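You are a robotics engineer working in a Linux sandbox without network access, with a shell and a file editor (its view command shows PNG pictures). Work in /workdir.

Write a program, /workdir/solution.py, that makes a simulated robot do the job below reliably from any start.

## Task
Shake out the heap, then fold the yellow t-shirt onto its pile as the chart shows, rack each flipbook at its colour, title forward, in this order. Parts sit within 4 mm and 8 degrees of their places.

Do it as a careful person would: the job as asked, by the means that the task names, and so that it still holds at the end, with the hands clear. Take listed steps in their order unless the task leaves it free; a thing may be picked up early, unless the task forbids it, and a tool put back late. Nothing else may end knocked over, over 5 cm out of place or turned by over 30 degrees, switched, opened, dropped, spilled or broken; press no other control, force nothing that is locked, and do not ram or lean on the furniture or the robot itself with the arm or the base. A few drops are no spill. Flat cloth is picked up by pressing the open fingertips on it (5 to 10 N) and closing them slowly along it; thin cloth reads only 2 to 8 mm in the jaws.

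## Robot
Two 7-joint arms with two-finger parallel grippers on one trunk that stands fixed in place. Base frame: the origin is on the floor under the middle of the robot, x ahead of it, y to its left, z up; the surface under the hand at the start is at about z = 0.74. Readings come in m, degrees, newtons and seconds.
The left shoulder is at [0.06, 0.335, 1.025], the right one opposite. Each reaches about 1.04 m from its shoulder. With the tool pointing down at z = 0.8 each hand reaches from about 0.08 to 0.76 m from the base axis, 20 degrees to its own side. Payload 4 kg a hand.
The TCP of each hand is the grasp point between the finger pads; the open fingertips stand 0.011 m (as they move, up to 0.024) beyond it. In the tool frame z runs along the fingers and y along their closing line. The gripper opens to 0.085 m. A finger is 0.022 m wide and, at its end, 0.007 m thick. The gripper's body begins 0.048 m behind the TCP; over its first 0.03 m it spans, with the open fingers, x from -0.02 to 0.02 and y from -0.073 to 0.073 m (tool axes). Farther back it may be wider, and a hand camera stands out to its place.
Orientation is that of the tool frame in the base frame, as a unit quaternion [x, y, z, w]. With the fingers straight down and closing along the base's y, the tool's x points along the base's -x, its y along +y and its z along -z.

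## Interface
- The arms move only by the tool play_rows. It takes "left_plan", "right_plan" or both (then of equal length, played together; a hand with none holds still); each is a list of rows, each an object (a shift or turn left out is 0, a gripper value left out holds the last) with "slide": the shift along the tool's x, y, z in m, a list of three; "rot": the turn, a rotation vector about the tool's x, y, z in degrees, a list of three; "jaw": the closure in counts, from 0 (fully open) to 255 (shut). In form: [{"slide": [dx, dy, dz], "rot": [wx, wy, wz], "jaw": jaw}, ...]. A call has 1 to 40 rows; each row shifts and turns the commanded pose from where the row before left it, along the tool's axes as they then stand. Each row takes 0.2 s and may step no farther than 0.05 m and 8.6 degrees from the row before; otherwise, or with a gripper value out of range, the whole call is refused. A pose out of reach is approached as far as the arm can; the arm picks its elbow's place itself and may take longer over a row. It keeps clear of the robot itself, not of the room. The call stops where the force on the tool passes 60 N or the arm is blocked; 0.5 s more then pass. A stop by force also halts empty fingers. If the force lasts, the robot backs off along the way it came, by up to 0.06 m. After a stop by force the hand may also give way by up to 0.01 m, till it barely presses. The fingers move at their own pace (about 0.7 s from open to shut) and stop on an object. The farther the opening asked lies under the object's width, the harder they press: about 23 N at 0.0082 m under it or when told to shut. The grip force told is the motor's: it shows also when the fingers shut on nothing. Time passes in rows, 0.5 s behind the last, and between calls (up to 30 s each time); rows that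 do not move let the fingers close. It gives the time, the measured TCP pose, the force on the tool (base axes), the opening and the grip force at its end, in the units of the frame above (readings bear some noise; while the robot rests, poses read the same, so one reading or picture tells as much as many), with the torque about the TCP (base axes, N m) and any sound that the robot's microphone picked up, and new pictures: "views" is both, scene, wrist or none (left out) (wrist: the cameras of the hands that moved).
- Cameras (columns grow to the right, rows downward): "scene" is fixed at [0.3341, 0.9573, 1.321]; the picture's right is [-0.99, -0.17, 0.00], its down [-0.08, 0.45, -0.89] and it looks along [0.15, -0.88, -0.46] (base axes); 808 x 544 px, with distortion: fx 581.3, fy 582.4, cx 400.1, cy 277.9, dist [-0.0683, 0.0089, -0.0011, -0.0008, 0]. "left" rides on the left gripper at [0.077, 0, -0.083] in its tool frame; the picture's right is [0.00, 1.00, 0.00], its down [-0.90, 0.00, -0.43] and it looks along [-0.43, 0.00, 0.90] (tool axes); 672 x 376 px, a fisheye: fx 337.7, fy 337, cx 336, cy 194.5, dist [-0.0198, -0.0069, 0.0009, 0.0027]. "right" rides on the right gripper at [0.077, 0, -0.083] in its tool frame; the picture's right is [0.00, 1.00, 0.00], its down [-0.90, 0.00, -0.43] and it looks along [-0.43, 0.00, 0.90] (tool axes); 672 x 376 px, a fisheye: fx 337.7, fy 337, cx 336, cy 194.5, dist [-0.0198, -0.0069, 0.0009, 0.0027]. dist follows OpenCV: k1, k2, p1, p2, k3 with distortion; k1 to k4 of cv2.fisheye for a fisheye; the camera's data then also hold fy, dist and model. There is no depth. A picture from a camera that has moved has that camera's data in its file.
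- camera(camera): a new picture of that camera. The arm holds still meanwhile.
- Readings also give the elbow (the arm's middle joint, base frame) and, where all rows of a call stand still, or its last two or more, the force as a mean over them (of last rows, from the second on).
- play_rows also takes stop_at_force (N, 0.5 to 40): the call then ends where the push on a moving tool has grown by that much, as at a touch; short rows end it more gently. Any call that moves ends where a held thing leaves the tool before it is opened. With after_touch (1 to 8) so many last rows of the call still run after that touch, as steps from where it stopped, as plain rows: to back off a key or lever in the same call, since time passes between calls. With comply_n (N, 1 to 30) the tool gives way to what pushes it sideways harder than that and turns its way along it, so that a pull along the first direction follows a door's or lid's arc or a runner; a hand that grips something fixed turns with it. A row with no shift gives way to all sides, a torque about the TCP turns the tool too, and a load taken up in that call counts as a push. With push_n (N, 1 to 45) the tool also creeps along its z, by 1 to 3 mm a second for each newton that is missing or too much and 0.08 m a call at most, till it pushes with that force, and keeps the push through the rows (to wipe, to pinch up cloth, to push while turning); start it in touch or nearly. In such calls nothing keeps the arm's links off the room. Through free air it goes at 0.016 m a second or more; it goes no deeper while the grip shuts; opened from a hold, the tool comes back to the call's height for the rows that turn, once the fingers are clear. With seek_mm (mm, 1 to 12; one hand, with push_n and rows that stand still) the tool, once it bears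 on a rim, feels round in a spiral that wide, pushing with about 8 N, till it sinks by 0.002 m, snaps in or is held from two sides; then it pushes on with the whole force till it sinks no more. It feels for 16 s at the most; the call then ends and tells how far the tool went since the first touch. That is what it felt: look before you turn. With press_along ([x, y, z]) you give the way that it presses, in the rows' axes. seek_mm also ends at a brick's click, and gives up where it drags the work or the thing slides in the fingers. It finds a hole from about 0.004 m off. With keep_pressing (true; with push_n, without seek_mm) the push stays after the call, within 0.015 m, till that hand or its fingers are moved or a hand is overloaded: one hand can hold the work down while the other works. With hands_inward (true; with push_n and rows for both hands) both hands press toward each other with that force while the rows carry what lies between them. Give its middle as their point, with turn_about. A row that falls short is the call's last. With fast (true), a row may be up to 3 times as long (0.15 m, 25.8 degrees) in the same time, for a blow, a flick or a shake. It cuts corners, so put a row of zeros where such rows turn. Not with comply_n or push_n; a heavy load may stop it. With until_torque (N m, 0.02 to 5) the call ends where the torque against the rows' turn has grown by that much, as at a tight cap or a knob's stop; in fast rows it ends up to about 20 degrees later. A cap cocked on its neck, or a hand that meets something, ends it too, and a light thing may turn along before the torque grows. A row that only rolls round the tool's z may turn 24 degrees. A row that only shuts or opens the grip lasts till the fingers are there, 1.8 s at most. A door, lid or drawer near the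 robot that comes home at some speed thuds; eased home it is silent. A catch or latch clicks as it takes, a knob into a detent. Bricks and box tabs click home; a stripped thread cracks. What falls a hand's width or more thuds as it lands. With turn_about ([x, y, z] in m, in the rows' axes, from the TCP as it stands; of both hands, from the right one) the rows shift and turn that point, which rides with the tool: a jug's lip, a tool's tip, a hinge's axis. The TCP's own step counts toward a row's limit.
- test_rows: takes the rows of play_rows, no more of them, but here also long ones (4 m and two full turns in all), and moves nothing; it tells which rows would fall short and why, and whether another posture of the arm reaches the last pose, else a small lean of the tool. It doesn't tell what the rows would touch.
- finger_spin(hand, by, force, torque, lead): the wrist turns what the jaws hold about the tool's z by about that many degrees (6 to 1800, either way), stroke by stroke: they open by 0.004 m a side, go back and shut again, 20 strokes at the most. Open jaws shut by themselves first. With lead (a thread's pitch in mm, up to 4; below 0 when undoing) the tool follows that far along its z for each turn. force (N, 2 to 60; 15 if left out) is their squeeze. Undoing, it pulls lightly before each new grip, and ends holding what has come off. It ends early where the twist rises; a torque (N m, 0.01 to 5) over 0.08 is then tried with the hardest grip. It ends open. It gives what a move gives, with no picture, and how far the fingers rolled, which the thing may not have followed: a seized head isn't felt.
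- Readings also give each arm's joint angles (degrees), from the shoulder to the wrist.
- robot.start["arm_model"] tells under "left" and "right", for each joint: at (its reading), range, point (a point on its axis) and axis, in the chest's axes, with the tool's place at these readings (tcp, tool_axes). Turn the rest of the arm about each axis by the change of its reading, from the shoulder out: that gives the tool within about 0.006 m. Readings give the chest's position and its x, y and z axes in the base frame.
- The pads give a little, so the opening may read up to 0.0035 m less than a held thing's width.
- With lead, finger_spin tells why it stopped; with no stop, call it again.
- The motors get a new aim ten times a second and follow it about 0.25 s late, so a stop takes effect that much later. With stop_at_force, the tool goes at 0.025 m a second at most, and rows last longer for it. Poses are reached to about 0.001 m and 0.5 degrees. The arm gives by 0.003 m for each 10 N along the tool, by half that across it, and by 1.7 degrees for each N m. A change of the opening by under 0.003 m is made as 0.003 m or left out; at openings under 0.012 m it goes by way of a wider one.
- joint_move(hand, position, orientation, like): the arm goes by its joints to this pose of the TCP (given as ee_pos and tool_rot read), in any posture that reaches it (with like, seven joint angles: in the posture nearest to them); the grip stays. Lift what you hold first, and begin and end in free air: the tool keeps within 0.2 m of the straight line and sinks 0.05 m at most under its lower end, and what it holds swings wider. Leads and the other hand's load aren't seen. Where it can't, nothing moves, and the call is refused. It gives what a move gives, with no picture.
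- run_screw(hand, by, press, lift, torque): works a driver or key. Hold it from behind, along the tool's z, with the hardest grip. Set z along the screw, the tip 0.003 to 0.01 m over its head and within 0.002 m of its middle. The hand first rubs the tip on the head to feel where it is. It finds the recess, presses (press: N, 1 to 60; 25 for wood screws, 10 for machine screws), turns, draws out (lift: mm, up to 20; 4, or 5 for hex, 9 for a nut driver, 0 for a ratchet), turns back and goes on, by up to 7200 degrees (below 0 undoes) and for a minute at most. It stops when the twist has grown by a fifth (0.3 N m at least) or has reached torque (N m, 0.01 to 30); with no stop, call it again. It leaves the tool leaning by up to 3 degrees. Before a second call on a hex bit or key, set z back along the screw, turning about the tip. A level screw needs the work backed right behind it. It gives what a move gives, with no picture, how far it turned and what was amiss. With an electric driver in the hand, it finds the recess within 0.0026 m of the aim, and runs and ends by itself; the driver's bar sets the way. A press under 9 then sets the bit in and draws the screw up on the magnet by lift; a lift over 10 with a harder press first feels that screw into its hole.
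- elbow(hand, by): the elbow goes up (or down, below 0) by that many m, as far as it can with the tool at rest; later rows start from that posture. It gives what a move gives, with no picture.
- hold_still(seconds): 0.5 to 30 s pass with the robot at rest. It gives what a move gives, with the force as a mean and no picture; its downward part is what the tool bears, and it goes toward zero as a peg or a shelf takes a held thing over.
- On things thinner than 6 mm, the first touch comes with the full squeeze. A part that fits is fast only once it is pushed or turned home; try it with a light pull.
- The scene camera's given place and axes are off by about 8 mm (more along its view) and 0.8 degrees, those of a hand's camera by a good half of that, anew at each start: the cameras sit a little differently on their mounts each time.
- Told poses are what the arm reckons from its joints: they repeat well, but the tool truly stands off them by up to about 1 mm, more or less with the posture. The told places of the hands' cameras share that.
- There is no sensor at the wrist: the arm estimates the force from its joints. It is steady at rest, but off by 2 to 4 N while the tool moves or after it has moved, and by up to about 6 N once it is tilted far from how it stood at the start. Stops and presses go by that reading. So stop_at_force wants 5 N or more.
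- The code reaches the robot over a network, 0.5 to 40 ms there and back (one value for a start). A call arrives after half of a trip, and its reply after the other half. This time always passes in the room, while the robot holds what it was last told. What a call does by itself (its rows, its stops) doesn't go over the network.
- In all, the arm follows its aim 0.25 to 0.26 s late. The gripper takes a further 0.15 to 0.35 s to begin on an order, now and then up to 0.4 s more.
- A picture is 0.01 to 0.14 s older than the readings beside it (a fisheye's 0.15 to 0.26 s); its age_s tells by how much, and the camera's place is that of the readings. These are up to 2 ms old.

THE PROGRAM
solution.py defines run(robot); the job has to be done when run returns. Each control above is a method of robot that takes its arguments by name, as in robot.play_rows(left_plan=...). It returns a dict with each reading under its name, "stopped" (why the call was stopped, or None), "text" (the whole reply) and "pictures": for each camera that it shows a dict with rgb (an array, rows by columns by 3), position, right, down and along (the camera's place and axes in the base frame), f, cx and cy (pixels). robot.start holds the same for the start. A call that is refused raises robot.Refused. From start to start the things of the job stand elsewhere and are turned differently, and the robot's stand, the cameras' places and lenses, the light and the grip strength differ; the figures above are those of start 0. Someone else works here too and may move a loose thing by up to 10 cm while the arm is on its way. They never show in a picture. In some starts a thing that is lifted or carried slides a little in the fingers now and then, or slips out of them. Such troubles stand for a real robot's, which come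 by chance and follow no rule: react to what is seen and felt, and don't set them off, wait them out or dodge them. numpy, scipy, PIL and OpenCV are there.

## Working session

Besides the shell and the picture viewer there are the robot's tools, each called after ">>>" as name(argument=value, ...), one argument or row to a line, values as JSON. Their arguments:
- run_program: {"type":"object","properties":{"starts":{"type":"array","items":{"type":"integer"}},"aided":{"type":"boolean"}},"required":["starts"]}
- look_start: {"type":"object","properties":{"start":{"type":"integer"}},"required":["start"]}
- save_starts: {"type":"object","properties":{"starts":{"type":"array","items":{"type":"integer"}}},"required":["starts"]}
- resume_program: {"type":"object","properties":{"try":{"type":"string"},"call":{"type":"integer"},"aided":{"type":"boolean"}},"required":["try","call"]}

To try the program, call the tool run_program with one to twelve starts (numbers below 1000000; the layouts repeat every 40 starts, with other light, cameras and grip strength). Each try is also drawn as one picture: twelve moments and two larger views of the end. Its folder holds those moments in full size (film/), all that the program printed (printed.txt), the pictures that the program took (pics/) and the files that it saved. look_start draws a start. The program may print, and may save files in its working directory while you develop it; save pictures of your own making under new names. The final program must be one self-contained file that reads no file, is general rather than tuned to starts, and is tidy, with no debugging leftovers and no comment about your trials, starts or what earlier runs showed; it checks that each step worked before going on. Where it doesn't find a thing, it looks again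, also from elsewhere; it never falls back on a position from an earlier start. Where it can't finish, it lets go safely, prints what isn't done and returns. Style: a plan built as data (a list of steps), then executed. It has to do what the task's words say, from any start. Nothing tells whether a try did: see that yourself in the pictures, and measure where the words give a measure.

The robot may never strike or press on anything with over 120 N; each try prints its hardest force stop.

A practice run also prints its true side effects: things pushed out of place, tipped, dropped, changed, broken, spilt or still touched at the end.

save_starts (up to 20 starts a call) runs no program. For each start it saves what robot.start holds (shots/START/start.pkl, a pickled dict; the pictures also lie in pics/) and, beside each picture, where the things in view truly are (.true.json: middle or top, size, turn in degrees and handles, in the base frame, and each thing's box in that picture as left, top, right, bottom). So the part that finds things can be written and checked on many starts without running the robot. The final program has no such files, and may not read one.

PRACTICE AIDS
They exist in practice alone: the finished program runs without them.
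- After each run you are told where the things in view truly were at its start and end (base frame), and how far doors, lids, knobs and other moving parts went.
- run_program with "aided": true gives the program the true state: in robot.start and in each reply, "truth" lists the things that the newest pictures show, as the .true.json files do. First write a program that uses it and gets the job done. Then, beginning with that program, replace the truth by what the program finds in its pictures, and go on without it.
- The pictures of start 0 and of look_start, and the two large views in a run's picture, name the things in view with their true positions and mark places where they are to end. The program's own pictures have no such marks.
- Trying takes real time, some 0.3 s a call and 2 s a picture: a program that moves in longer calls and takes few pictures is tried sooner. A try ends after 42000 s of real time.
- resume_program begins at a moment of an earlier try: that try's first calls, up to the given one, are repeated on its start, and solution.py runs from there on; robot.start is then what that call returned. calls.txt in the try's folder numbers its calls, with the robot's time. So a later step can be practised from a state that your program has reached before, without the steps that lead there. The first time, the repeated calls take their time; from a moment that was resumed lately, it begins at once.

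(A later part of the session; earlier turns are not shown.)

View /workdir/tmp/c.png

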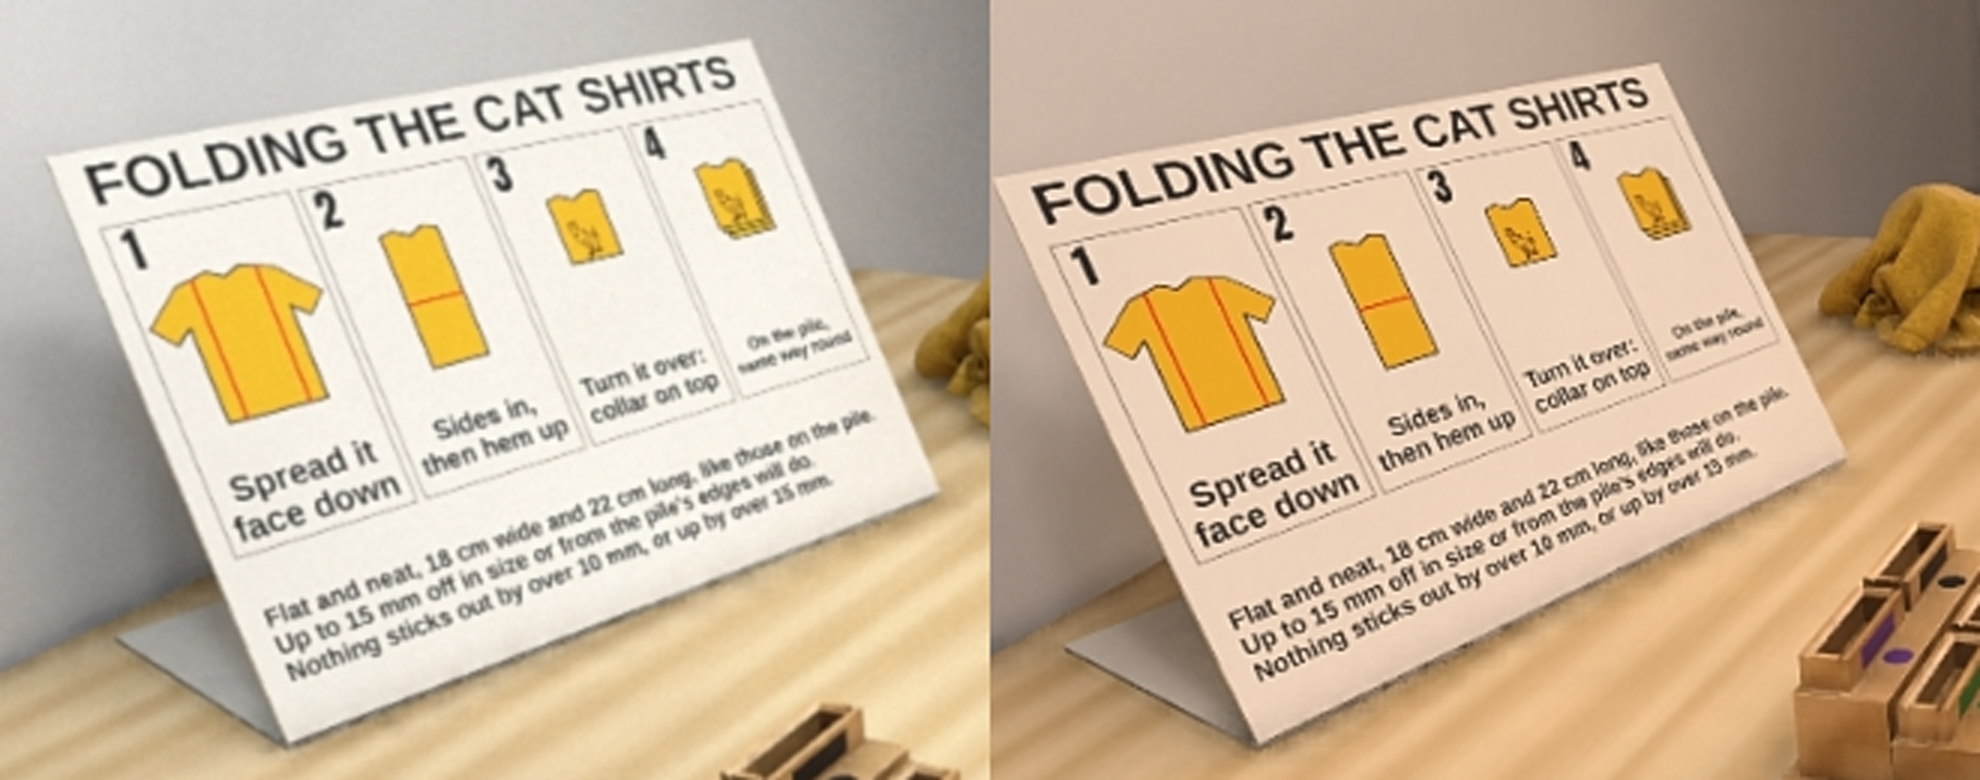

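```bash
cd /workdir; cat > tmp/tab.py <<'E'
import json,glob,pickle
import numpy as np
for i in range(40):
    T={}
    for c in ['scene','left','right']:
        try: d=json.load(open(f'shots/{i}/pics/000_{c}.true.json'))
        except: continue
        for t in d['things']:
            T.setdefault(t['name'],[])
            if not any(u['centre']==t['centre'] for u in T[t['name']]): T[t['name']].append(t)
    s=pickle.load(open(f'shots/{i}/start.pkl','rb'))
    h=T['yellow t-shirt'][0]
    b=T['sales rack board'][0]; p=T.get('shirt pile board',[{'centre':[0,0,0],'yaw':0}])[0]
    r=np.array(b['centre'][:2])
    d=np.array(h['neck'][:2])-h['centre'][:2]
    print(i,'rack',b['centre'][:2],b['yaw'],'heap',h['centre'][:2],'rel',np.round(h['centre'][:2]-r,3),h['top_z'],'ang %.0f'%np.degrees(np.arctan2(d[1],d[0])),'pile',p['centre'][:2],np.round(p['centre'][:2]-r,3),p['yaw'],'cam',s['pictures']['scene']['position'].round(2), 'L',np.round(s['left_ee_pos'],2),'R',np.round(s['right_ee_pos'],2))
E
python3 tmp/tab.py
```

```text
0 rack [0.495, 0.405] -90.0 heap [0.77, -0.256] rel [ 0.275 -0.661] 0.86 ang -175 pile [0.516, -0.298] [ 0.021 -0.703] -93.0 cam [0.33 0.96 1.32] L [0.46 0.43 1.09] R [ 0.37 -0.04  1.05]
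1 rack [0.595, 0.355] -90.0 heap [0.913, -0.327] rel [ 0.318 -0.682] 0.86 ang 164 pile [0.575, -0.346] [-0.02  -0.701] -98.0 cam [0.19 1.2  1.4 ] L [0.46 0.28 1.01] R [ 0.45 -0.09  1.03]
2 rack [0.395, 0.205] -90.0 heap [0.696, -0.458] rel [ 0.301 -0.663] 0.86 ang -178 pile [0.365, -0.534] [-0.03  -0.739] -92.0 cam [0.04 0.74 1.24] L [0.49 0.24 1.01] R [ 0.49 -0.24  1.03]
3 rack [0.495, 0.305] -90.0 heap [0.831, -0.368] rel [ 0.336 -0.673] 0.86 ang -178 pile [0.466, -0.464] [-0.029 -0.769] -88.0 cam [0.18 1.2  1.36] L [0.41 0.2  1.09] R [ 0.53 -0.13  1.01]
4 rack [0.445, 0.205] -90.0 heap [0.753, -0.478] rel [ 0.308 -0.683] 0.86 ang 177 pile [0, 0] [-0.445 -0.205] 0 cam [ 0.14 -0.99  1.11] L [0.5  0.21 1.03] R [ 0.43 -0.15  1.09]
5 rack [0.545, 0.355] -90.0 heap [0.844, -0.342] rel [ 0.299 -0.697] 0.86 ang -176 pile [0.529, -0.382] [-0.016 -0.737] -88.0 cam [0.3  0.94 1.19] L [0.44 0.33 1.05] R [ 0.52 -0.15  1.01]
6 rack [0.445, 0.355] -90.0 heap [0.756, -0.337] rel [ 0.311 -0.692] 0.86 ang 174 pile [0.442, -0.353] [-0.003 -0.708] -82.0 cam [0.37 0.97 1.24] L [0.45 0.31 1.08] R [ 0.37 -0.04  1.05]
7 rack [0.445, 0.255] -90.0 heap [0.723, -0.424] rel [ 0.278 -0.679] 0.86 ang 164 pile [0.423, -0.424] [-0.022 -0.679] -87.0 cam [ 0.03 -0.84  1.27] L [0.5  0.22 1.02] R [ 0.44 -0.12  1.07]
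8 rack [0.445, 0.255] -90.0 heap [0.772, -0.417] rel [ 0.327 -0.672] 0.86 ang -162 pile [0, 0] [-0.445 -0.255] 0 cam [0.22 1.17 1.39] L [0.46 0.28 1.05] R [ 0.44 -0.13  1.08]
9 rack [0.395, 0.205] -90.0 heap [0.682, -0.485] rel [ 0.287 -0.69 ] 0.86 ang 169 pile [0, 0] [-0.395 -0.205] 0 cam [0.15 0.78 1.23] L [0.42 0.18 1.07] R [ 0.43 -0.17  1.08]
10 rack [0.495, 0.305] -90.0 heap [0.786, -0.368] rel [ 0.291 -0.673] 0.86 ang -173 pile [0.502, -0.456] [ 0.007 -0.761] -87.0 cam [0.18 0.84 1.28] L [0.4  0.23 1.11] R [ 0.52 -0.14  1.03]
11 rack [0.445, 0.255] -90.0 heap [0.74, -0.44] rel [ 0.295 -0.695] 0.86 ang 179 pile [0, 0] [-0.445 -0.255] 0 cam [-0.08  0.7   1.15] L [0.48 0.26 1.05] R [ 0.43 -0.16  1.08]
12 rack [0.445, 0.355] -90.0 heap [0.775, -0.267] rel [ 0.33  -0.622] 0.86 ang 179 pile [0.416, -0.321] [-0.029 -0.676] -85.0 cam [0.25 0.94 1.28] L [0.4  0.36 1.09] R [ 0.53 -0.12  1.02]
13 rack [0.495, 0.305] -90.0 heap [0.819, -0.384] rel [ 0.324 -0.689] 0.86 ang 156 pile [0, 0] [-0.495 -0.305] 0 cam [0.32 1.21 1.47] L [0.48 0.25 1.08] R [ 0.44 -0.14  1.11]
14 rack [0.545, 0.355] -90.0 heap [0.88, -0.279] rel [ 0.335 -0.634] 0.86 ang -172 pile [0.528, -0.34] [-0.017 -0.695] -93.0 cam [0.41 1.01 1.15] L [0.53 0.41 1.05] R [ 0.45 -0.09  1.06]
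15 rack [0.595, 0.305] -90.0 heap [0.896, -0.317] rel [ 0.301 -0.622] 0.86 ang 167 pile [0, 0] [-0.595 -0.305] 0 cam [0.06 1.05 1.35] L [0.44 0.32 1.1 ] R [ 0.44 -0.14  1.06]
16 rack [0.495, 0.305] -90.0 heap [0.779, -0.39] rel [ 0.284 -0.695] 0.86 ang 160 pile [0, 0] [-0.495 -0.305] 0 cam [0.55 1.27 1.3 ] L [0.46 0.29 1.06] R [ 0.45 -0.09  1.09]
17 rack [0.495, 0.305] -90.0 heap [0.831, -0.361] rel [ 0.336 -0.666] 0.86 ang -172 pile [0.511, -0.4] [ 0.016 -0.705] -89.0 cam [0.2  0.88 1.19] L [0.43 0.33 1.11] R [ 0.51 -0.18  1.04]
18 rack [0.495, 0.005] -90.0 heap [0.791, -0.638] rel [ 0.296 -0.643] 0.86 ang 162 pile [0.489, -0.697] [-0.006 -0.702] -101.0 cam [0.23 0.54 1.3 ] L [0.37 0.02 1.01] R [ 0.5  -0.52  1.03]
19 rack [0.545, 0.205] -90.0 heap [0.85, -0.476] rel [ 0.305 -0.681] 0.86 ang 169 pile [0, 0] [-0.545 -0.205] 0 cam [0.4  0.77 1.3 ] L [0.44 0.13 1.08] R [ 0.44 -0.15  1.07]
20 rack [0.595, 0.205] -90.0 heap [0.916, -0.438] rel [ 0.321 -0.643] 0.86 ang -159 pile [0, 0] [-0.595 -0.205] 0 cam [0.33 0.78 1.24] L [0.44 0.14 1.08] R [ 0.43 -0.17  1.07]
21 rack [0.395, 0.205] -90.0 heap [0.714, -0.437] rel [ 0.319 -0.642] 0.86 ang -166 pile [0.375, -0.457] [-0.02  -0.662] -90.0 cam [ 0.18 -0.98  1.1 ] L [0.43 0.16 1.06] R [ 0.49 -0.24  1.05]
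22 rack [0.495, 0.355] -90.0 heap [0.782, -0.336] rel [ 0.287 -0.691] 0.86 ang -176 pile [0.488, -0.305] [-0.007 -0.66 ] -79.0 cam [ 0.16 -0.83  1.13] L [0.45 0.31 1.06] R [ 0.45 -0.11  1.11]
23 rack [0.495, 0.305] -90.0 heap [0.84, -0.33] rel [ 0.345 -0.635] 0.86 ang 156 pile [0, 0] [-0.495 -0.305] 0 cam [0.29 0.92 1.23] L [0.49 0.24 1.07] R [ 0.45 -0.08  1.1 ]
24 rack [0.395, 0.605] -90.0 heap [0.697, -0.028] rel [ 0.302 -0.633] 0.86 ang -169 pile [0.361, -0.073] [-0.034 -0.678] -92.0 cam [-0.28  0.9   1.18] L [0.39 0.59 1.04] R [0.38 0.   1.08]
25 rack [0.395, 0.205] -90.0 heap [0.704, -0.482] rel [ 0.309 -0.687] 0.86 ang 179 pile [0, 0] [-0.395 -0.205] 0 cam [ 0.17 -1.33  1.34] L [0.42 0.18 1.08] R [ 0.49 -0.25  1.07]
26 rack [0.545, 0.355] -90.0 heap [0.872, -0.326] rel [ 0.327 -0.681] 0.86 ang 160 pile [0.563, -0.377] [ 0.018 -0.732] -88.0 cam [0.37 1.31 1.28] L [0.44 0.31 1.07] R [ 0.53 -0.13  1.03]
27 rack [0.495, 0.305] -90.0 heap [0.792, -0.355] rel [ 0.297 -0.66 ] 0.86 ang -159 pile [0.478, -0.403] [-0.017 -0.708] -79.0 cam [ 0.15 -0.83  1.13] L [0.51 0.37 1.02] R [ 0.44 -0.12  1.07]
28 rack [0.545, 0.355] -90.0 heap [0.846, -0.267] rel [ 0.301 -0.622] 0.86 ang 164 pile [0.556, -0.292] [ 0.011 -0.647] -94.0 cam [ 0.74 -0.82  1.11] L [0.47 0.28 1.05] R [ 0.44 -0.12  1.05]
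29 rack [0.495, 0.205] -90.0 heap [0.775, -0.456] rel [ 0.28  -0.661] 0.86 ang -175 pile [0.477, -0.515] [-0.018 -0.72 ] -82.0 cam [0.3  0.77 1.29] L [0.42 0.18 1.11] R [ 0.5  -0.21  1.03]
30 rack [0.445, 0.255] -90.0 heap [0.743, -0.407] rel [ 0.298 -0.662] 0.86 ang -162 pile [0, 0] [-0.445 -0.255] 0 cam [-0.04  0.73  1.15] L [0.47 0.27 1.03] R [ 0.43 -0.16  1.07]
31 rack [0.595, 0.255] -90.0 heap [0.935, -0.409] rel [ 0.34  -0.664] 0.86 ang 168 pile [0, 0] [-0.595 -0.255] 0 cam [0.61 0.88 1.26] L [0.48 0.26 1.05] R [ 0.52 -0.14  1.03]
32 rack [0.445, 0.355] -90.0 heap [0.763, -0.325] rel [ 0.318 -0.68 ] 0.86 ang -178 pile [0.444, -0.366] [-0.001 -0.721] -78.0 cam [-0.08  0.8   1.25] L [0.45 0.31 1.09] R [ 0.45 -0.09  1.06]
33 rack [0.445, 0.155] -90.0 heap [0.746, -0.499] rel [ 0.301 -0.654] 0.86 ang 168 pile [0.446, -0.517] [ 0.001 -0.672] -88.0 cam [0.25 1.86 1.81] L [0.53 0.14 1.02] R [ 0.45 -0.31  1.08]
34 rack [0.445, 0.155] -90.0 heap [0.711, -0.451] rel [ 0.266 -0.606] 0.86 ang 179 pile [0, 0] [-0.445 -0.155] 0 cam [-0.24  0.3   1.3 ] L [0.44 0.13 1.04] R [ 0.49 -0.24  1.06]
35 rack [0.545, 0.405] -90.0 heap [0.893, -0.229] rel [ 0.348 -0.634] 0.86 ang 176 pile [0, 0] [-0.545 -0.405] 0 cam [ 0.02 -1.06  1.13] L [0.5  0.4  1.05] R [ 0.37 -0.04  1.09]
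36 rack [0.495, 0.305] -90.0 heap [0.794, -0.391] rel [ 0.299 -0.696] 0.86 ang -172 pile [0, 0] [-0.495 -0.305] 0 cam [0.33 0.88 1.23] L [0.46 0.28 1.09] R [ 0.44 -0.12  1.11]
37 rack [0.395, 0.705] -90.0 heap [0.724, 0.074] rel [ 0.329 -0.631] 0.86 ang -167 pile [0.376, 0.01] [-0.019 -0.695] -92.0 cam [-0.3   1.46  1.19] L [0.38 0.52 1.02] R [0.37 0.05 1.08]
38 rack [0.495, 0.305] -90.0 heap [0.787, -0.389] rel [ 0.292 -0.694] 0.86 ang 167 pile [0, 0] [-0.495 -0.305] 0 cam [-0.06 -1.14  1.33] L [0.45 0.31 1.07] R [ 0.45 -0.09  1.07]
39 rack [0.395, 0.405] -90.0 heap [0.721, -0.231] rel [ 0.326 -0.636] 0.86 ang 177 pile [0.37, -0.247] [-0.025 -0.652] -85.0 cam [0.46 0.99 1.31] L [0.47 0.43 1.02] R [0.37 0.03 1.08]
```

```bash
cd /workdir; mkdir -p src; cat > src/base0.py <<'E'
import numpy as np, cv2, time, os, pickle
from scipy.spatial.transform import Rotation as Rot, Slerp

HANDS = ("left", "right")
DOWN = np.array([[-1.0, 0, 0], [0, 1.0, 0], [0, 0, -1.0]])

def rz(d): return Rot.from_euler("z", d, degrees=True).as_matrix()
def tool(yaw=0.0, lean=0.0, toward=0.0):
    t = np.radians(toward)
    axis = np.array([np.sin(t), -np.cos(t), 0.0])
    return Rot.from_rotvec(axis * np.radians(lean)).as_matrix() @ rz(yaw) @ DOWN

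class Bot:
    def __init__(s, robot):
        s.r = robot; s.last = robot.start; s.n = 0
        s.cmd = {h: s.pose(h) for h in HANDS}
    def pose(s, h):
        return np.array(s.last[h + "_ee_pos"], float), Rot.from_quat(s.last[h + "_tool_rot"]).as_matrix()
    def call(s, name, **kw):
        t = time.time()
        out = getattr(s.r, name)(**kw)
        s.last = {**s.last, **out}
        print(name, 'sim t %.1f' % s.last['time'], 'real %.1f' % (time.time() - t), out.get('stopped'), flush=True)
        return out
    def move(s, goals, step=0.04, turn=8.0, jaw=None, n=None, **kw):
        cur = {h: s.pose(h) for h in goals}
        if n is None:
            n = 1
            for h, (p, R) in goals.items():
                n = max(n, int(np.ceil(np.linalg.norm(np.array(p) - cur[h][0]) / step)), int(np.ceil(np.degrees(Rot.from_matrix(cur[h][1].T @ R).magnitude()) / turn)))
        plans = {}
        for h, (p, R) in goals.items():
            p0, R0 = cur[h]; w = Rot.from_matrix(R0.T @ R).as_rotvec() / n; d = (np.array(p) - p0) / n
            rows = []; Rk = R0
            for k in range(n):
                row = {"slide": (Rk.T @ d).tolist(), "rot": np.degrees(w).tolist()}
                if jaw is not None and h in jaw: row["jaw"] = jaw[h]
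                rows.append(row); Rk = Rk @ Rot.from_rotvec(w).as_matrix()
            plans[h + "_plan"] = rows
        for a in range(0, n, 40):
            out = s.call("play_rows", **{k: v[a:a + 40] for k, v in plans.items()}, **kw)
        for h in goals: print('  ', h, np.round(s.pose(h)[0], 4), 'want', np.round(goals[h][0], 4), s.last[h + '_ft_force'], s.last[h + '_opening'], s.last[h + '_joint angles'])
        return out
    def snap(s, cam):
        out = s.call("camera", camera=cam)
        return out["pictures"][cam]
E
cat src/base0.py > solution.py; cat >> solution.py <<'E'

def run(robot):
    print(os.getcwd(), os.listdir('.'), os.path.exists('/workdir/src/base0.py'), os.cpu_count())
    b = Bot(robot)
    print(robot.start.keys())
    print(robot.start.get('truth'))
    b.move({'right': ([0.62, -0.256, 1.05], tool(0, 10, 0)), 'left': ([0.45, 0.405, 1.0], tool(0, -15, 0))})
    o = b.call('camera', camera='right'); print(o.keys()); print(o['text']); print(o.get('truth'))
    b.snap('left')
    b.move({'right': ([0.72, -0.256, 0.98], tool(0, -10, 0)), 'left': ([0.62, 0.405, 0.95], tool(0, -25, 0))})
    b.snap('right'); b.snap('left')
    b.move({'right': ([0.55, -0.3, 1.0], tool(0, -25, 0)), 'left': ([0.6, 0.1, 1.2], tool(0, -15, 0))})
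    b.snap('right'); b.snap('left'); b.snap('scene')
    o = b.call('test_rows', right_plan=[{'slide': [-0.5, 0, 0]}]); print(o)
E
```

```text
(no output)
```

>>> run_program(
  starts=[0],
  aided=true,
)

```text
start 0: the program ran to its end; ended at 8 s after 11 calls; force stops 0; side effects: none; picture: runs/004_start0/film.png
truly, at the start (base frame, m): yellow t-shirt middle [0.77, -0.256, 0.774], its own corners (two of the hem, then the upper outer ends) [[0.838, -0.246, 0.742], [0.783, -0.253, 0.741], [0.729, -0.167, 0.741], [0.841, -0.328, 0.745]], the middle of its top edge [0.679, -0.264, 0.742], 21% lying open; pocket flipbook middle [0.415, 0.363, 0.801], turned -90.0 degrees; pocket flipbook middle [0.47, 0.447, 0.801], turned -90.0 degrees; pocket flipbook middle [0.36, 0.363, 0.801], turned -90.0 degrees; pocket flipbook middle [0.47, 0.363, 0.801], turned -90.0 degrees; pocket flipbook middle [0.36, 0.447, 0.801], turned -90.0 degrees; pocket flipbook middle [0.415, 0.447, 0.801], turned -90.0 degrees; sales rack board middle [0.495, 0.405, 0.75], turned -90.0 degrees; sales rack middle [0.583, 0.405, 0.781], turned -90.0 degrees; folded yellow t-shirt middle [0.511, -0.302, 0.78], turned -92.0 degrees; folded yellow t-shirt middle [0.521, -0.301, 0.759], turned -94.0 degrees; shirt pile board middle [0.516, -0.298, 0.744], turned -93.0 degrees
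truly, at the end (base frame, m): yellow t-shirt middle [0.77, -0.256, 0.774], its own corners (two of the hem, then the upper outer ends) [[0.838, -0.246, 0.742], [0.783, -0.253, 0.741], [0.729, -0.167, 0.741], [0.841, -0.328, 0.745]], the middle of its top edge [0.679, -0.264, 0.742], 21% lying open; pocket flipbook middle [0.415, 0.363, 0.801], turned -90.0 degrees; pocket flipbook middle [0.47, 0.447, 0.801], turned -90.0 degrees; pocket flipbook middle [0.36, 0.363, 0.801], turned -90.0 degrees; pocket flipbook middle [0.47, 0.363, 0.801], turned -90.0 degrees; pocket flipbook middle [0.36, 0.447, 0.801], turned -90.0 degrees; pocket flipbook middle [0.415, 0.447, 0.801], turned -90.0 degrees; sales rack middle [0.583, 0.405, 0.781], turned -90.0 degrees; sales rack board middle [0.495, 0.405, 0.75], turned -90.0 degrees; folded yellow t-shirt middle [0.511, -0.302, 0.78], turned -92.0 degrees; folded yellow t-shirt middle [0.521, -0.301, 0.759], turned -94.0 degrees; shirt pile board middle [0.516, -0.298, 0.744], turned -93.0 degrees; folding chart middle [0.937, 0.193, 0.873], turned -96.0 degrees
 'right hand would fall short: row 1 (row 1: joint 6, 7 at its end (1 is at the shoulder); short by 0.487 m and 0.0 degrees; no clear posture reaches the last pose from here)', 'right hand would fall short': 'row 1 (row 1: joint 6, 7 at its end (1 is at the shoulder); short by 0.487 m and 0.0 degrees; no clear posture reaches the last pose from here)', 'truth': [{'name': 'yellow t-shirt', 'centre': [0.77, -0.256, 0.774], 'corners': [[0.666, -0.247, 0.742], [0.86, -0.347, 0.745], [0.879, -0.26, 0.753], [0.764, -0.146, 0.749]], 'top_z': 0.86, 'own_corners': [[0.838, -0.246, 0.742], [0.783, -0.253, 0.741], [0.729, -0.167, 0.741], [0.841, -0.328, 0.745]], 'lies_open': 0.21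, 'neck': [0.679, -0.264, 0.742]}, {'name': 'pocket flipbook', 'centre': [0.415, 0.363, 0.801], 'size': [0.056, 0.012, 0.104], 'yaw': -90.0, 'tilt': 0, 'foot_top_z': [0.749, 0.853]}, {'name': 'pocket flipbook', 'centre': [0.47, 0.447, 0.801], 'size': [0.056, 0.012, 0.104], 'yaw': -90.0, 'tilt': 0, 'foot_top_z': [0.749, 0.853]}, {'name': 'pocket flipbook', 'centre': [0.36, 0.363, 0.801], 'size': [0.056, 0.012, 0.104], 'yaw': -90.0, 'tilt': 0, 'foot_top_z': [0.749, 0.853]}, {'name': 'pocket flipbook', 'centre': [0.47, 0.363, 0.801], 'size': [0.056, 0.012, 0.104], 'yaw': -90.0, 'tilt': 0, 'foot_top_z': [0.749, 0.853]}, {'name': 'pocket flipbook', 'centre': [0.36, 0.447, 0.801], 'size': [0.056, 0.012, 0.104], 'yaw': -90.0, 'tilt': 0, 'foot_top_z': [0.749, 0.853]}, {'name': 'pocket flipbook', 'centre': [0.415, 0.447, 0.801], 'size': [0.056, 0.012, 0.104], 'yaw': -90.0, 'tilt': 0, 'foot_top_z': [0.749, 0.853]}, {'name': 'sales rack', 'centre': [0.583, 0.405, 0.781], 'size': [0.152, 0.132, 0.064], 'yaw': -90.0, 'tilt': 0, 'foot_top_z': [0.749, 0.813]}, {'name': 'sales rack board', 'centre': [0.495, 0.405, 0.75], 'size': [0.18, 0.33, 0.021], 'yaw': -90.0, 'tilt': 0, 'foot_top_z': [0.74, 0.761]}, {'name': 'folded yellow t-shirt', 'centre': [0.511, -0.302, 0.78], 'size': [0.189, 0.229, 0.021], 'yaw': -92.0, 'tilt': 0, 'foot_top_z': [0.77, 0.791]}, {'name': 'folded yellow t-shirt', 'centre': [0.521, -0.301, 0.759], 'size': [0.189, 0.229, 0.021], 'yaw': -94.0, 'tilt': 0, 'foot_top_z': [0.747, 0.771]}, {'name': 'shirt pile board', 'centre': [0.516, -0.298, 0.744], 'size': [0.23, 0.28, 0.009], 'yaw': -93.0, 'tilt': 0, 'foot_top_z': [0.74, 0.749]}, {'name': 'folding chart', 'centre': [0.937, 0.193, 0.873], 'size': [0.42, 0.193, 0.265], 'yaw': -96.0, 'tilt': 0, 'foot_top_z': [0.74, 1.005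]}], 'pictures': {}}
```

```bash
cd /workdir; ls -R runs/004_start0; cut -c1-400 runs/004_start0/printed.txt; cat runs/004_start0/calls.txt | cut -c1-200
```

```text
runs/004_start0:
calls.txt
film
film.png
pics
printed.txt
solution.py

runs/004_start0/film:
00_0s.png
01_0s.png
02_7s.png
03_7s.png
04_7s.png
05_7s.png
06_8s.png
07_8s.png
08_8s.png
09_8s.png
10_8s.png
11_8s.png

runs/004_start0/pics:
000_left.json
000_left.png
000_right.json
000_right.png
000_scene.json
000_scene.png
002_right.json
002_right.png
003_left.json
003_left.png
006_right.json
006_right.png
007_left.json
007_left.png
009_right.json
009_right.png
010_left.json
010_left.png
011_scene.json
011_scene.png
/workdir/runs/004_start0 ['.link', 'solution.py', 'printed.txt', 'pics'] True 2
dict_keys(['stopped', 'text', 'time', 'left_ee_pos', 'left_tool_rot', 'left_ft_force', 'left_torque', 'left_opening', 'left_gripper_force', 'left_joint angles', 'left_elbow', 'right_ee_pos', 'right_tool_rot', 'right_ft_force', 'right_torque', 'right_opening', 'right_gripper_force', 'right_joint angles', 'right_elbow', 'chest position', 'chest axes', 'truth', 'pictures', 'arm_model'])
[{'name': 'yellow t-shirt', 'centre': [0.77, -0.256, 0.774], 'corners': [[0.666, -0.247, 0.742], [0.86, -0.347, 0.745], [0.879, -0.26, 0.753], [0.764, -0.146, 0.749]], 'top_z': 0.86, 'own_corners': [[0.838, -0.246, 0.742], [0.783, -0.253, 0.741], [0.729, -0.167, 0.741], [0.841, -0.328, 0.745]], 'lies_open': 0.21, 'neck': [0.679, -0.264, 0.742]}, {'name': 'pocket flipbook', 'centre': [0.415, 0.363,
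play_rows sim t 3.1 real 10.0 None
   right [ 0.6201 -0.2549  1.05  ] want [ 0.62  -0.256  1.05 ] [-1.4, 0.7, 0.5] 0.0852 [8.7, 28.4, 0.8, 68.9, 0.8, 72.8, 172.0]
   left [0.4496 0.4055 1.0001] want [0.45  0.405 1.   ] [1.6, -0.3, 1.5] 0.0852 [4.7, 25.8, 21.7, 85.1, -5.4, 85.3, -162.9]
camera sim t 3.1 real 2.4 None
dict_keys(['stopped', 'text', 'taken', 'truth', 'pictures'])
taken
[{'name': 'yellow t-shirt', 'centre': [0.77, -0.256, 0.774], 'corners': [[0.666, -0.247, 0.742], [0.86, -0.347, 0.745], [0.879, -0.26, 0.753], [0.764, -0.146, 0.749]], 'top_z': 0.86, 'own_corners': [[0.838, -0.246, 0.742], [0.783, -0.253, 0.741], [0.729, -0.167, 0.741], [0.841, -0.328, 0.745]], 'lies_open': 0.21, 'neck': [0.679, -0.264, 0.742]}, {'name': 'pocket flipbook', 'centre': [0.415, 0.363,
camera sim t 3.1 real 2.1 None
play_rows sim t 6.5 real 10.7 None
   right [ 0.7028 -0.2573  0.9901] want [ 0.72  -0.256  0.98 ] [0.2, 0.9, -0.2] 0.0852 [6.1, 67.3, 3.1, 2.0, -3.9, 117.3, 173.6]
   left [0.6155 0.404  0.951 ] want [0.62  0.405 0.95 ] [1.2, 0.7, 1.6] 0.0852 [-4.9, 63.2, 6.9, 23.7, -2.3, 118.0, -170.9]
camera sim t 6.5 real 2.4 None
camera sim t 6.5 real 2.0 None
play_rows sim t 7.8 real 3.2 None
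   right [ 0.672  -0.2656  0.9926] want [ 0.55 -0.3   1.  ] [0.6, 0.6, 0.2] 0.0852 [6.0, 59.1, 3.3, 20.4, -3.7, 110.8, 174.9]
   left [0.6117 0.3663 0.9812] want [0.6 0.1 1.2] [1.0, 0.5, 0.1] 0.0852 [-2.3, 59.1, 3.3, 26.3, -0.7, 117.8, -175.5]
camera sim t 7.8 real 1.8 None
camera sim t 7.8 real 1.9 None
camera sim t 7.8 real 1.7 None
test_rows sim t 7.8 real 0.4 None
{'stopped': None, 'text': 'right hand would fall short: row 1 (row 1: joint 6, 7 at its end (1 is at the shoulder); short by 0.487 m and 0.0 degrees; no clear posture reaches the last pose from here)', 'right hand would fall short': 'row 1 (row 1: joint 6, 7 at its end (1 is at the shoulder); short by 0.487 m and 0.0 degrees; no clear posture reaches the last pose from here)', 'truth': [{'name': '
1 3.1 s play_rows
2 3.2 s camera
3 3.2 s camera
4 6.5 s play_rows
5 6.6 s camera
6 6.6 s camera
7 7.8 s play_rows
8 7.9 s camera
9 7.9 s camera
10 8.0 s camera
11 8.0 s test_rows
```

View /workdir/runs/004_start0/film.png

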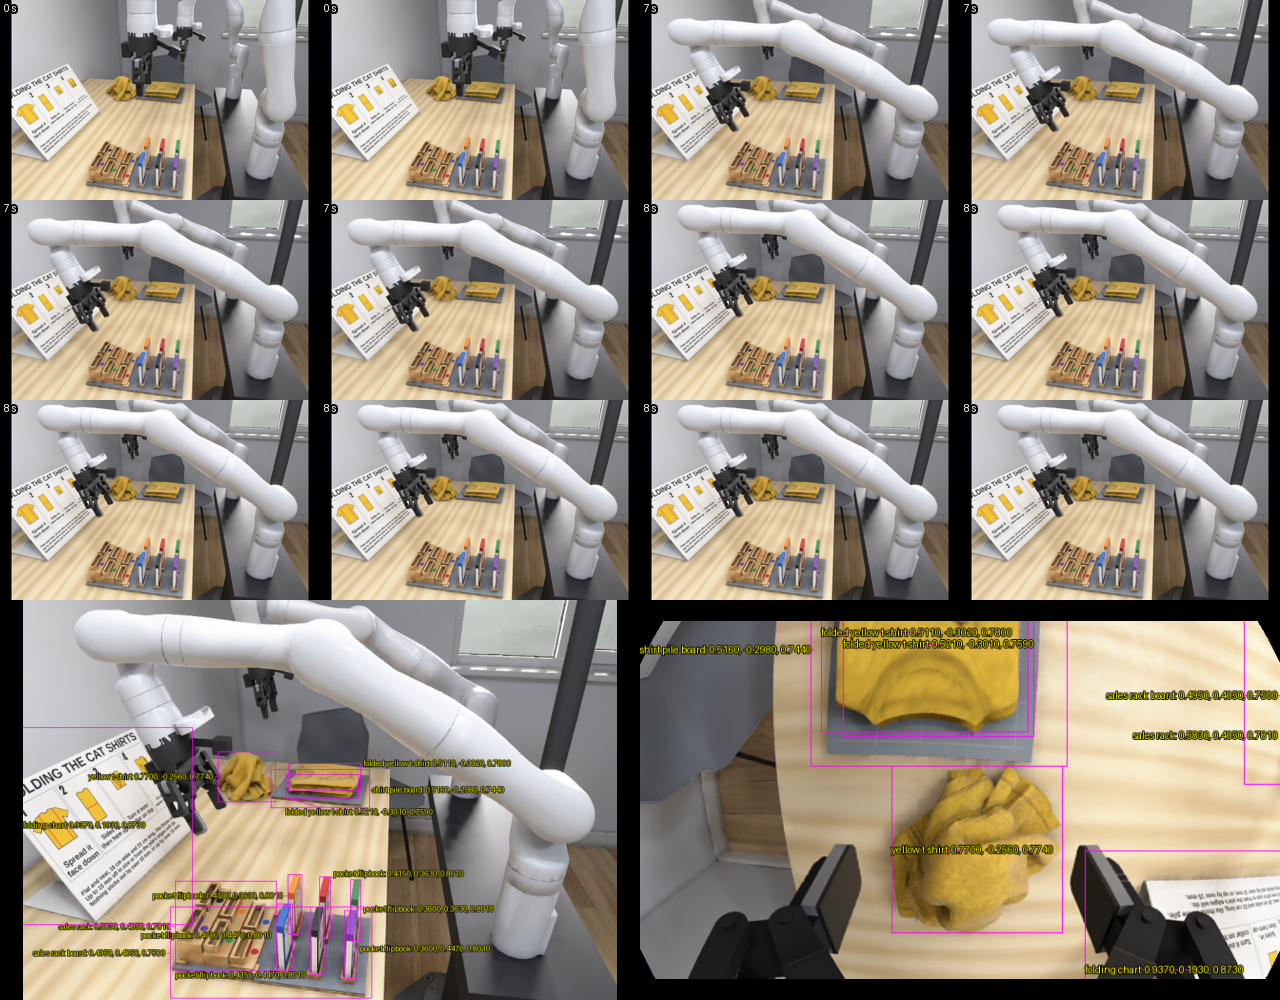

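```bash
cd /workdir; cat > tmp/mont.py <<'E'
import sys,cv2,numpy as np,os
# usage: mont.py out cols scale files...
out,cols,sc=sys.argv[1],int(sys.argv[2]),float(sys.argv[3]); fs=sys.argv[4:]
ims=[]
for f in fs:
    i=cv2.imread(f); i=cv2.resize(i,None,fx=sc,fy=sc,interpolation=cv2.INTER_AREA if sc<1 else cv2.INTER_CUBIC)
    cv2.putText(i,os.path.basename(f)[:-4],(5,16),0,0.55,(0,0,255),2); ims.append(i)
H=max(i.shape[0] for i in ims);W=max(i.shape[1] for i in ims)
ims=[cv2.copyMakeBorder(i,0,H-i.shape[0],0,W-i.shape[1],0) for i in ims]
while len(ims)%cols: ims.append(np.zeros_like(ims[0]))
cv2.imwrite(out,np.vstack([np.hstack(ims[r:r+cols]) for r in range(0,len(ims),cols)]))
E
P=runs/004_start0/pics; python3 tmp/mont.py tmp/a.png 2 1.4 $P/002_right.png $P/006_right.png $P/003_left.png $P/007_left.png
```

```text
(no output)
```

View /workdir/tmp/a.png

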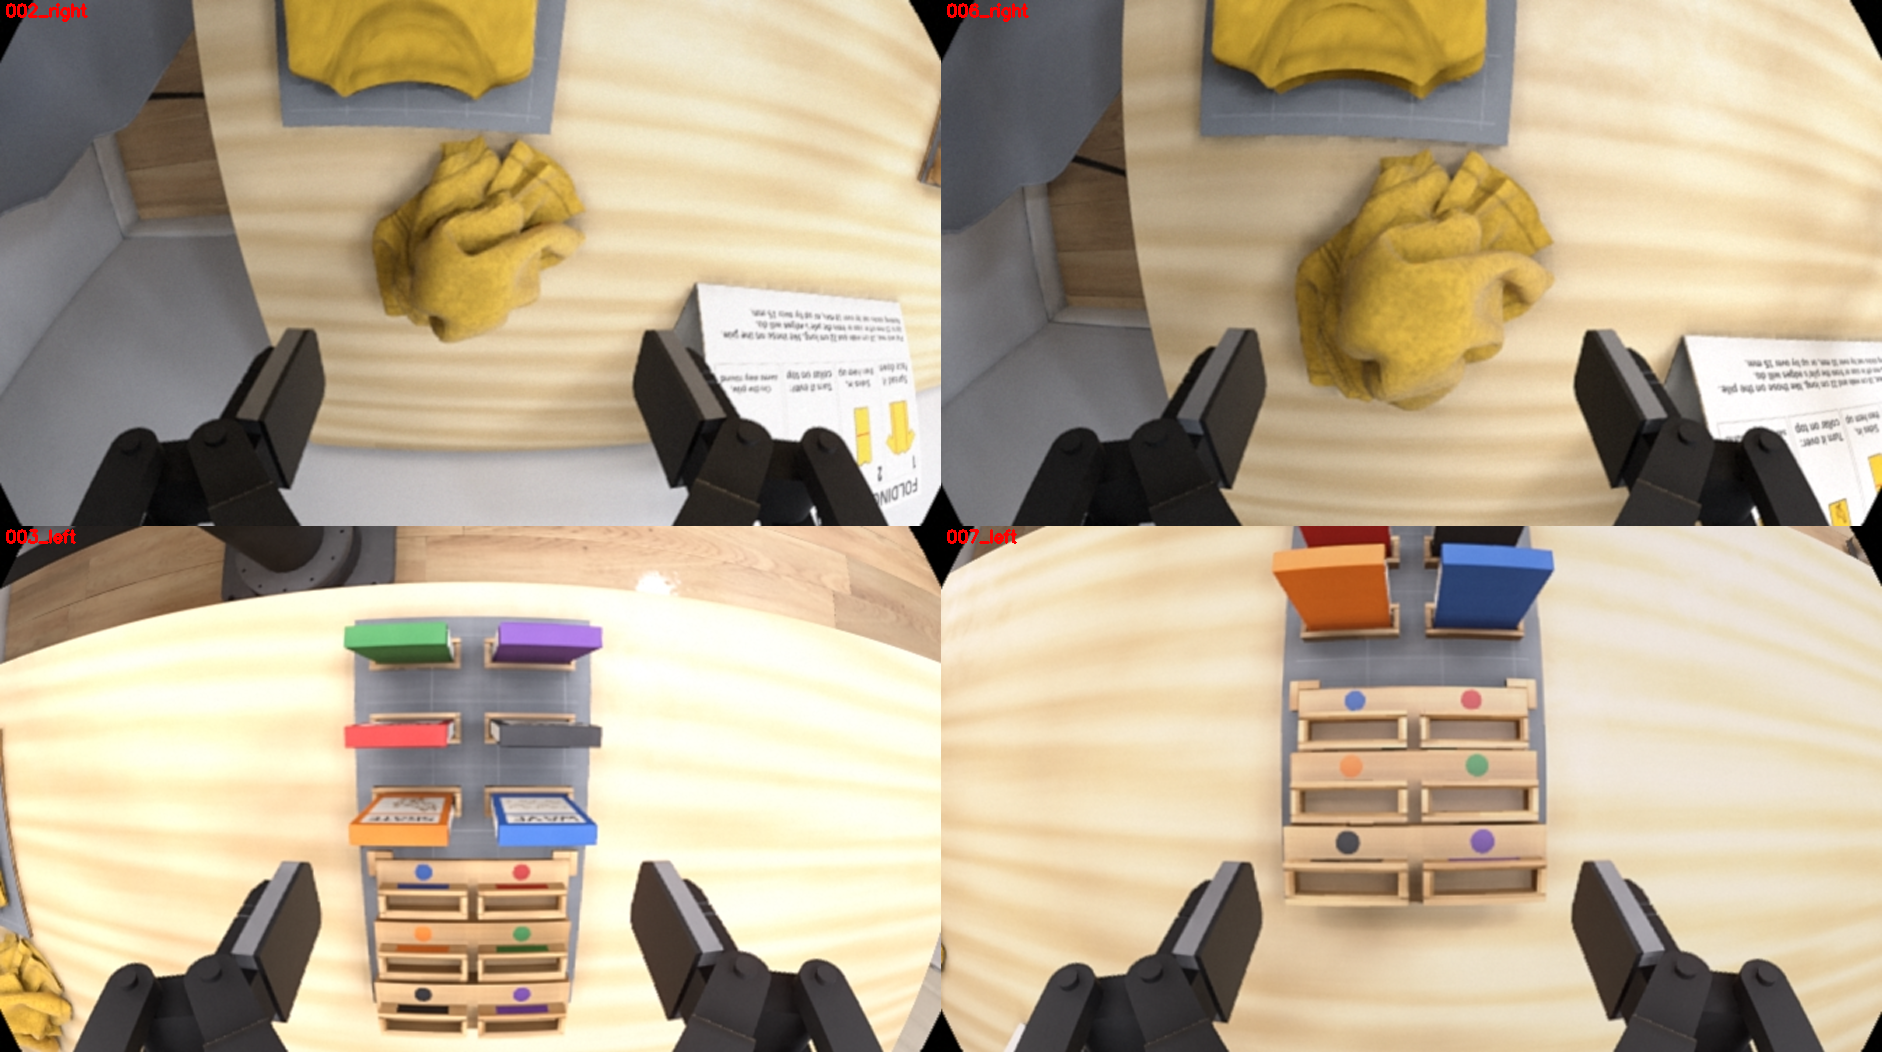

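```bash
cd /workdir
cat > src/dev.py <<'E'
import numpy as np, cv2, time, os, pickle
from scipy.spatial.transform import Rotation as Rot
np.set_printoptions(precision=4, suppress=True, linewidth=160)
HANDS = ("left", "right")
DOWN = np.array([[-1.0, 0, 0], [0, 1.0, 0], [0, 0, -1.0]])
SH = {"left": np.array([0.06, 0.335, 1.025]), "right": np.array([0.06, -0.335, 1.025])}
TABLE = 0.74
def V(*a): return np.array(a, float)
def rz(d): return Rot.from_euler("z", d, degrees=True).as_matrix()
def tool(yaw=180.0, lean=0.0, toward=0.0):
    t = np.radians(toward)
    axis = np.array([np.sin(t), -np.cos(t), 0.0])
    return Rot.from_rotvec(axis * np.radians(lean)).as_matrix() @ rz(yaw) @ DOWN
def jaw_for(w): return int(np.clip(round(255 * (1 - w / 0.085) * 0.9), 0, 255))
def azim(h, p): return np.degrees(np.arctan2(p[1] - SH[h][1], p[0] - SH[h][0]))

class Bot:
    def __init__(s, robot):
        s.r = robot; s.last = dict(robot.start); s.n = 0
    def pose(s, h):
        return np.array(s.last[h + "_ee_pos"], float), Rot.from_quat(s.last[h + "_tool_rot"]).as_matrix()
    def call(s, name, **kw):
        t = time.time()
        out = getattr(s.r, name)(**kw)
        s.last = {**s.last, **out}
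        s.n += 1
        extra = {k: v for k, v in out.items() if not k.startswith(('left_', 'right_', 'chest')) and k not in ('text', 'truth', 'pictures', 'time', 'stopped', 'taken')}
        if name != 'camera': print(s.n, name, 't %.1f' % s.last['time'], 'real %.1f' % (time.time() - t), out.get('stopped') or '', extra or '', flush=True)
        return out
    def rep(s, hs=HANDS):
        for h in hs: print('    ', h, s.pose(h)[0], 'F', s.last[h + '_ft_force'], 'op', s.last[h + '_opening'], s.last[h + '_gripper_force'], 'q', np.round(s.last[h + '_joint angles']).astype(int).tolist())
    def path(s, ways, step=0.04, turn=8.0, minrows=1, **kw):
        """ways: hand -> list of (p, R[, jaw]); equal length"""
        cur = {h: s.pose(h) for h in ways}
        plans = {h: [] for h in ways}
        for i in range(len(next(iter(ways.values())))):
            n = minrows
            for h in ways:
                p, R = ways[h][i][:2]
                n = max(n, int(np.ceil(np.linalg.norm(np.array(p) - cur[h][0]) / step - 1e-6)), int(np.ceil(np.degrees(Rot.from_matrix(cur[h][1].T @ R).magnitude()) / turn)))
            for h in ways:
                p, R = ways[h][i][:2]; p0, R0 = cur[h]
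                w = Rot.from_matrix(R0.T @ R).as_rotvec() / n; d = (np.array(p) - p0) / n; Rk = R0
                for k in range(n):
                    row = {"slide": (Rk.T @ d).tolist(), "rot": np.degrees(w).tolist()}
                    if len(ways[h][i]) > 2 and ways[h][i][2] is not None: row["jaw"] = int(ways[h][i][2])
                    plans[h].append(row); Rk = Rk @ Rot.from_rotvec(w).as_matrix()
                cur[h] = (np.array(p, float), R)
        n = len(next(iter(plans.values())))
        for a in range(0, n, 40):
            out = s.call("play_rows", **{h + '_plan': v[a:a + 40] for h, v in plans.items()}, **kw)
            if out.get('stopped'): break
        s.rep(list(ways))
        for h in ways:
            e = np.linalg.norm(s.pose(h)[0] - cur[h][0])
            if e > 0.004: print('     SHORT', h, e, cur[h][0])
        return out
    def move(s, goals, **kw): return s.path({h: [g] for h, g in goals.items()}, **kw)
    def jmove(s, h, p, R, like=None):
        kw = dict(hand=h, position=list(map(float, p)), orientation=Rot.from_matrix(R).as_quat().tolist())
        if like is not None: kw['like'] = like
        out = s.call('joint_move', **kw); s.rep([h]); return out
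    def jaws(s, js, rows=1):
        out = s.call("play_rows", **{h + '_plan': [{'jaw': j}] * rows for h, j in js.items()}); s.rep(list(js)); return out
    def unwind(s):
        """roll both wrists to q7 near 0"""
        plans = {}
        for h in HANDS:
            q7 = s.last[h + '_joint angles'][6]
            sign = 1 if h == 'left' else -1
            plans[h + '_plan'] = [{'rot': [0, 0, -sign * q7 / 8]}] * 8
        s.call('play_rows', **plans); s.rep()
    def snap(s, cam):
        out = s.call("camera", camera=cam)
        return out["pictures"][cam]
    def shirt(s):
        for t in s.last.get('truth') or []:
            if t['name'] == 'yellow t-shirt':
                print('     TRUTH', {k: v for k, v in t.items() if k not in ('name', 'box')}); return t
E
cat > solution.py <<'E'
import sys; sys.path.insert(0,'/workdir/src')
from dev import *
def run(robot):
    b = Bot(robot)
    t = b.shirt()
    b.unwind()
    c = V(*t['centre'])
    R = tool(180, 20, 0)
    b.move({'right': (V(c[0]-0.02, c[1], 0.98), R), 'left': (V(0.42, 0.36, 1.05), tool(90, 50, -90))})
    b.snap('right')
    b.move({'right': (V(c[0]+0.015, c[1], 0.835), R)})
    b.snap('right')
    b.jaws({'right': 255})
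    b.path({'right': [(V(c[0]-0.05, c[1], 1.05), R), (V(0.58, -0.05, 1.2), R)]})
    b.snap('right'); b.snap('left'); b.snap('scene'); b.shirt()
    p = V(0.58, -0.05, 1.2)
    b.path({'right': [(p + V(0, 0, 0.1), R), (p + V(0, 0, 0.1), R), (p, R), (p, R)] * 2}, step=0.14, fast=True)
    b.call('hold_still', seconds=1)
    b.snap('right'); b.snap('left'); b.snap('scene'); b.shirt()
E
```

```text
(no output)
```

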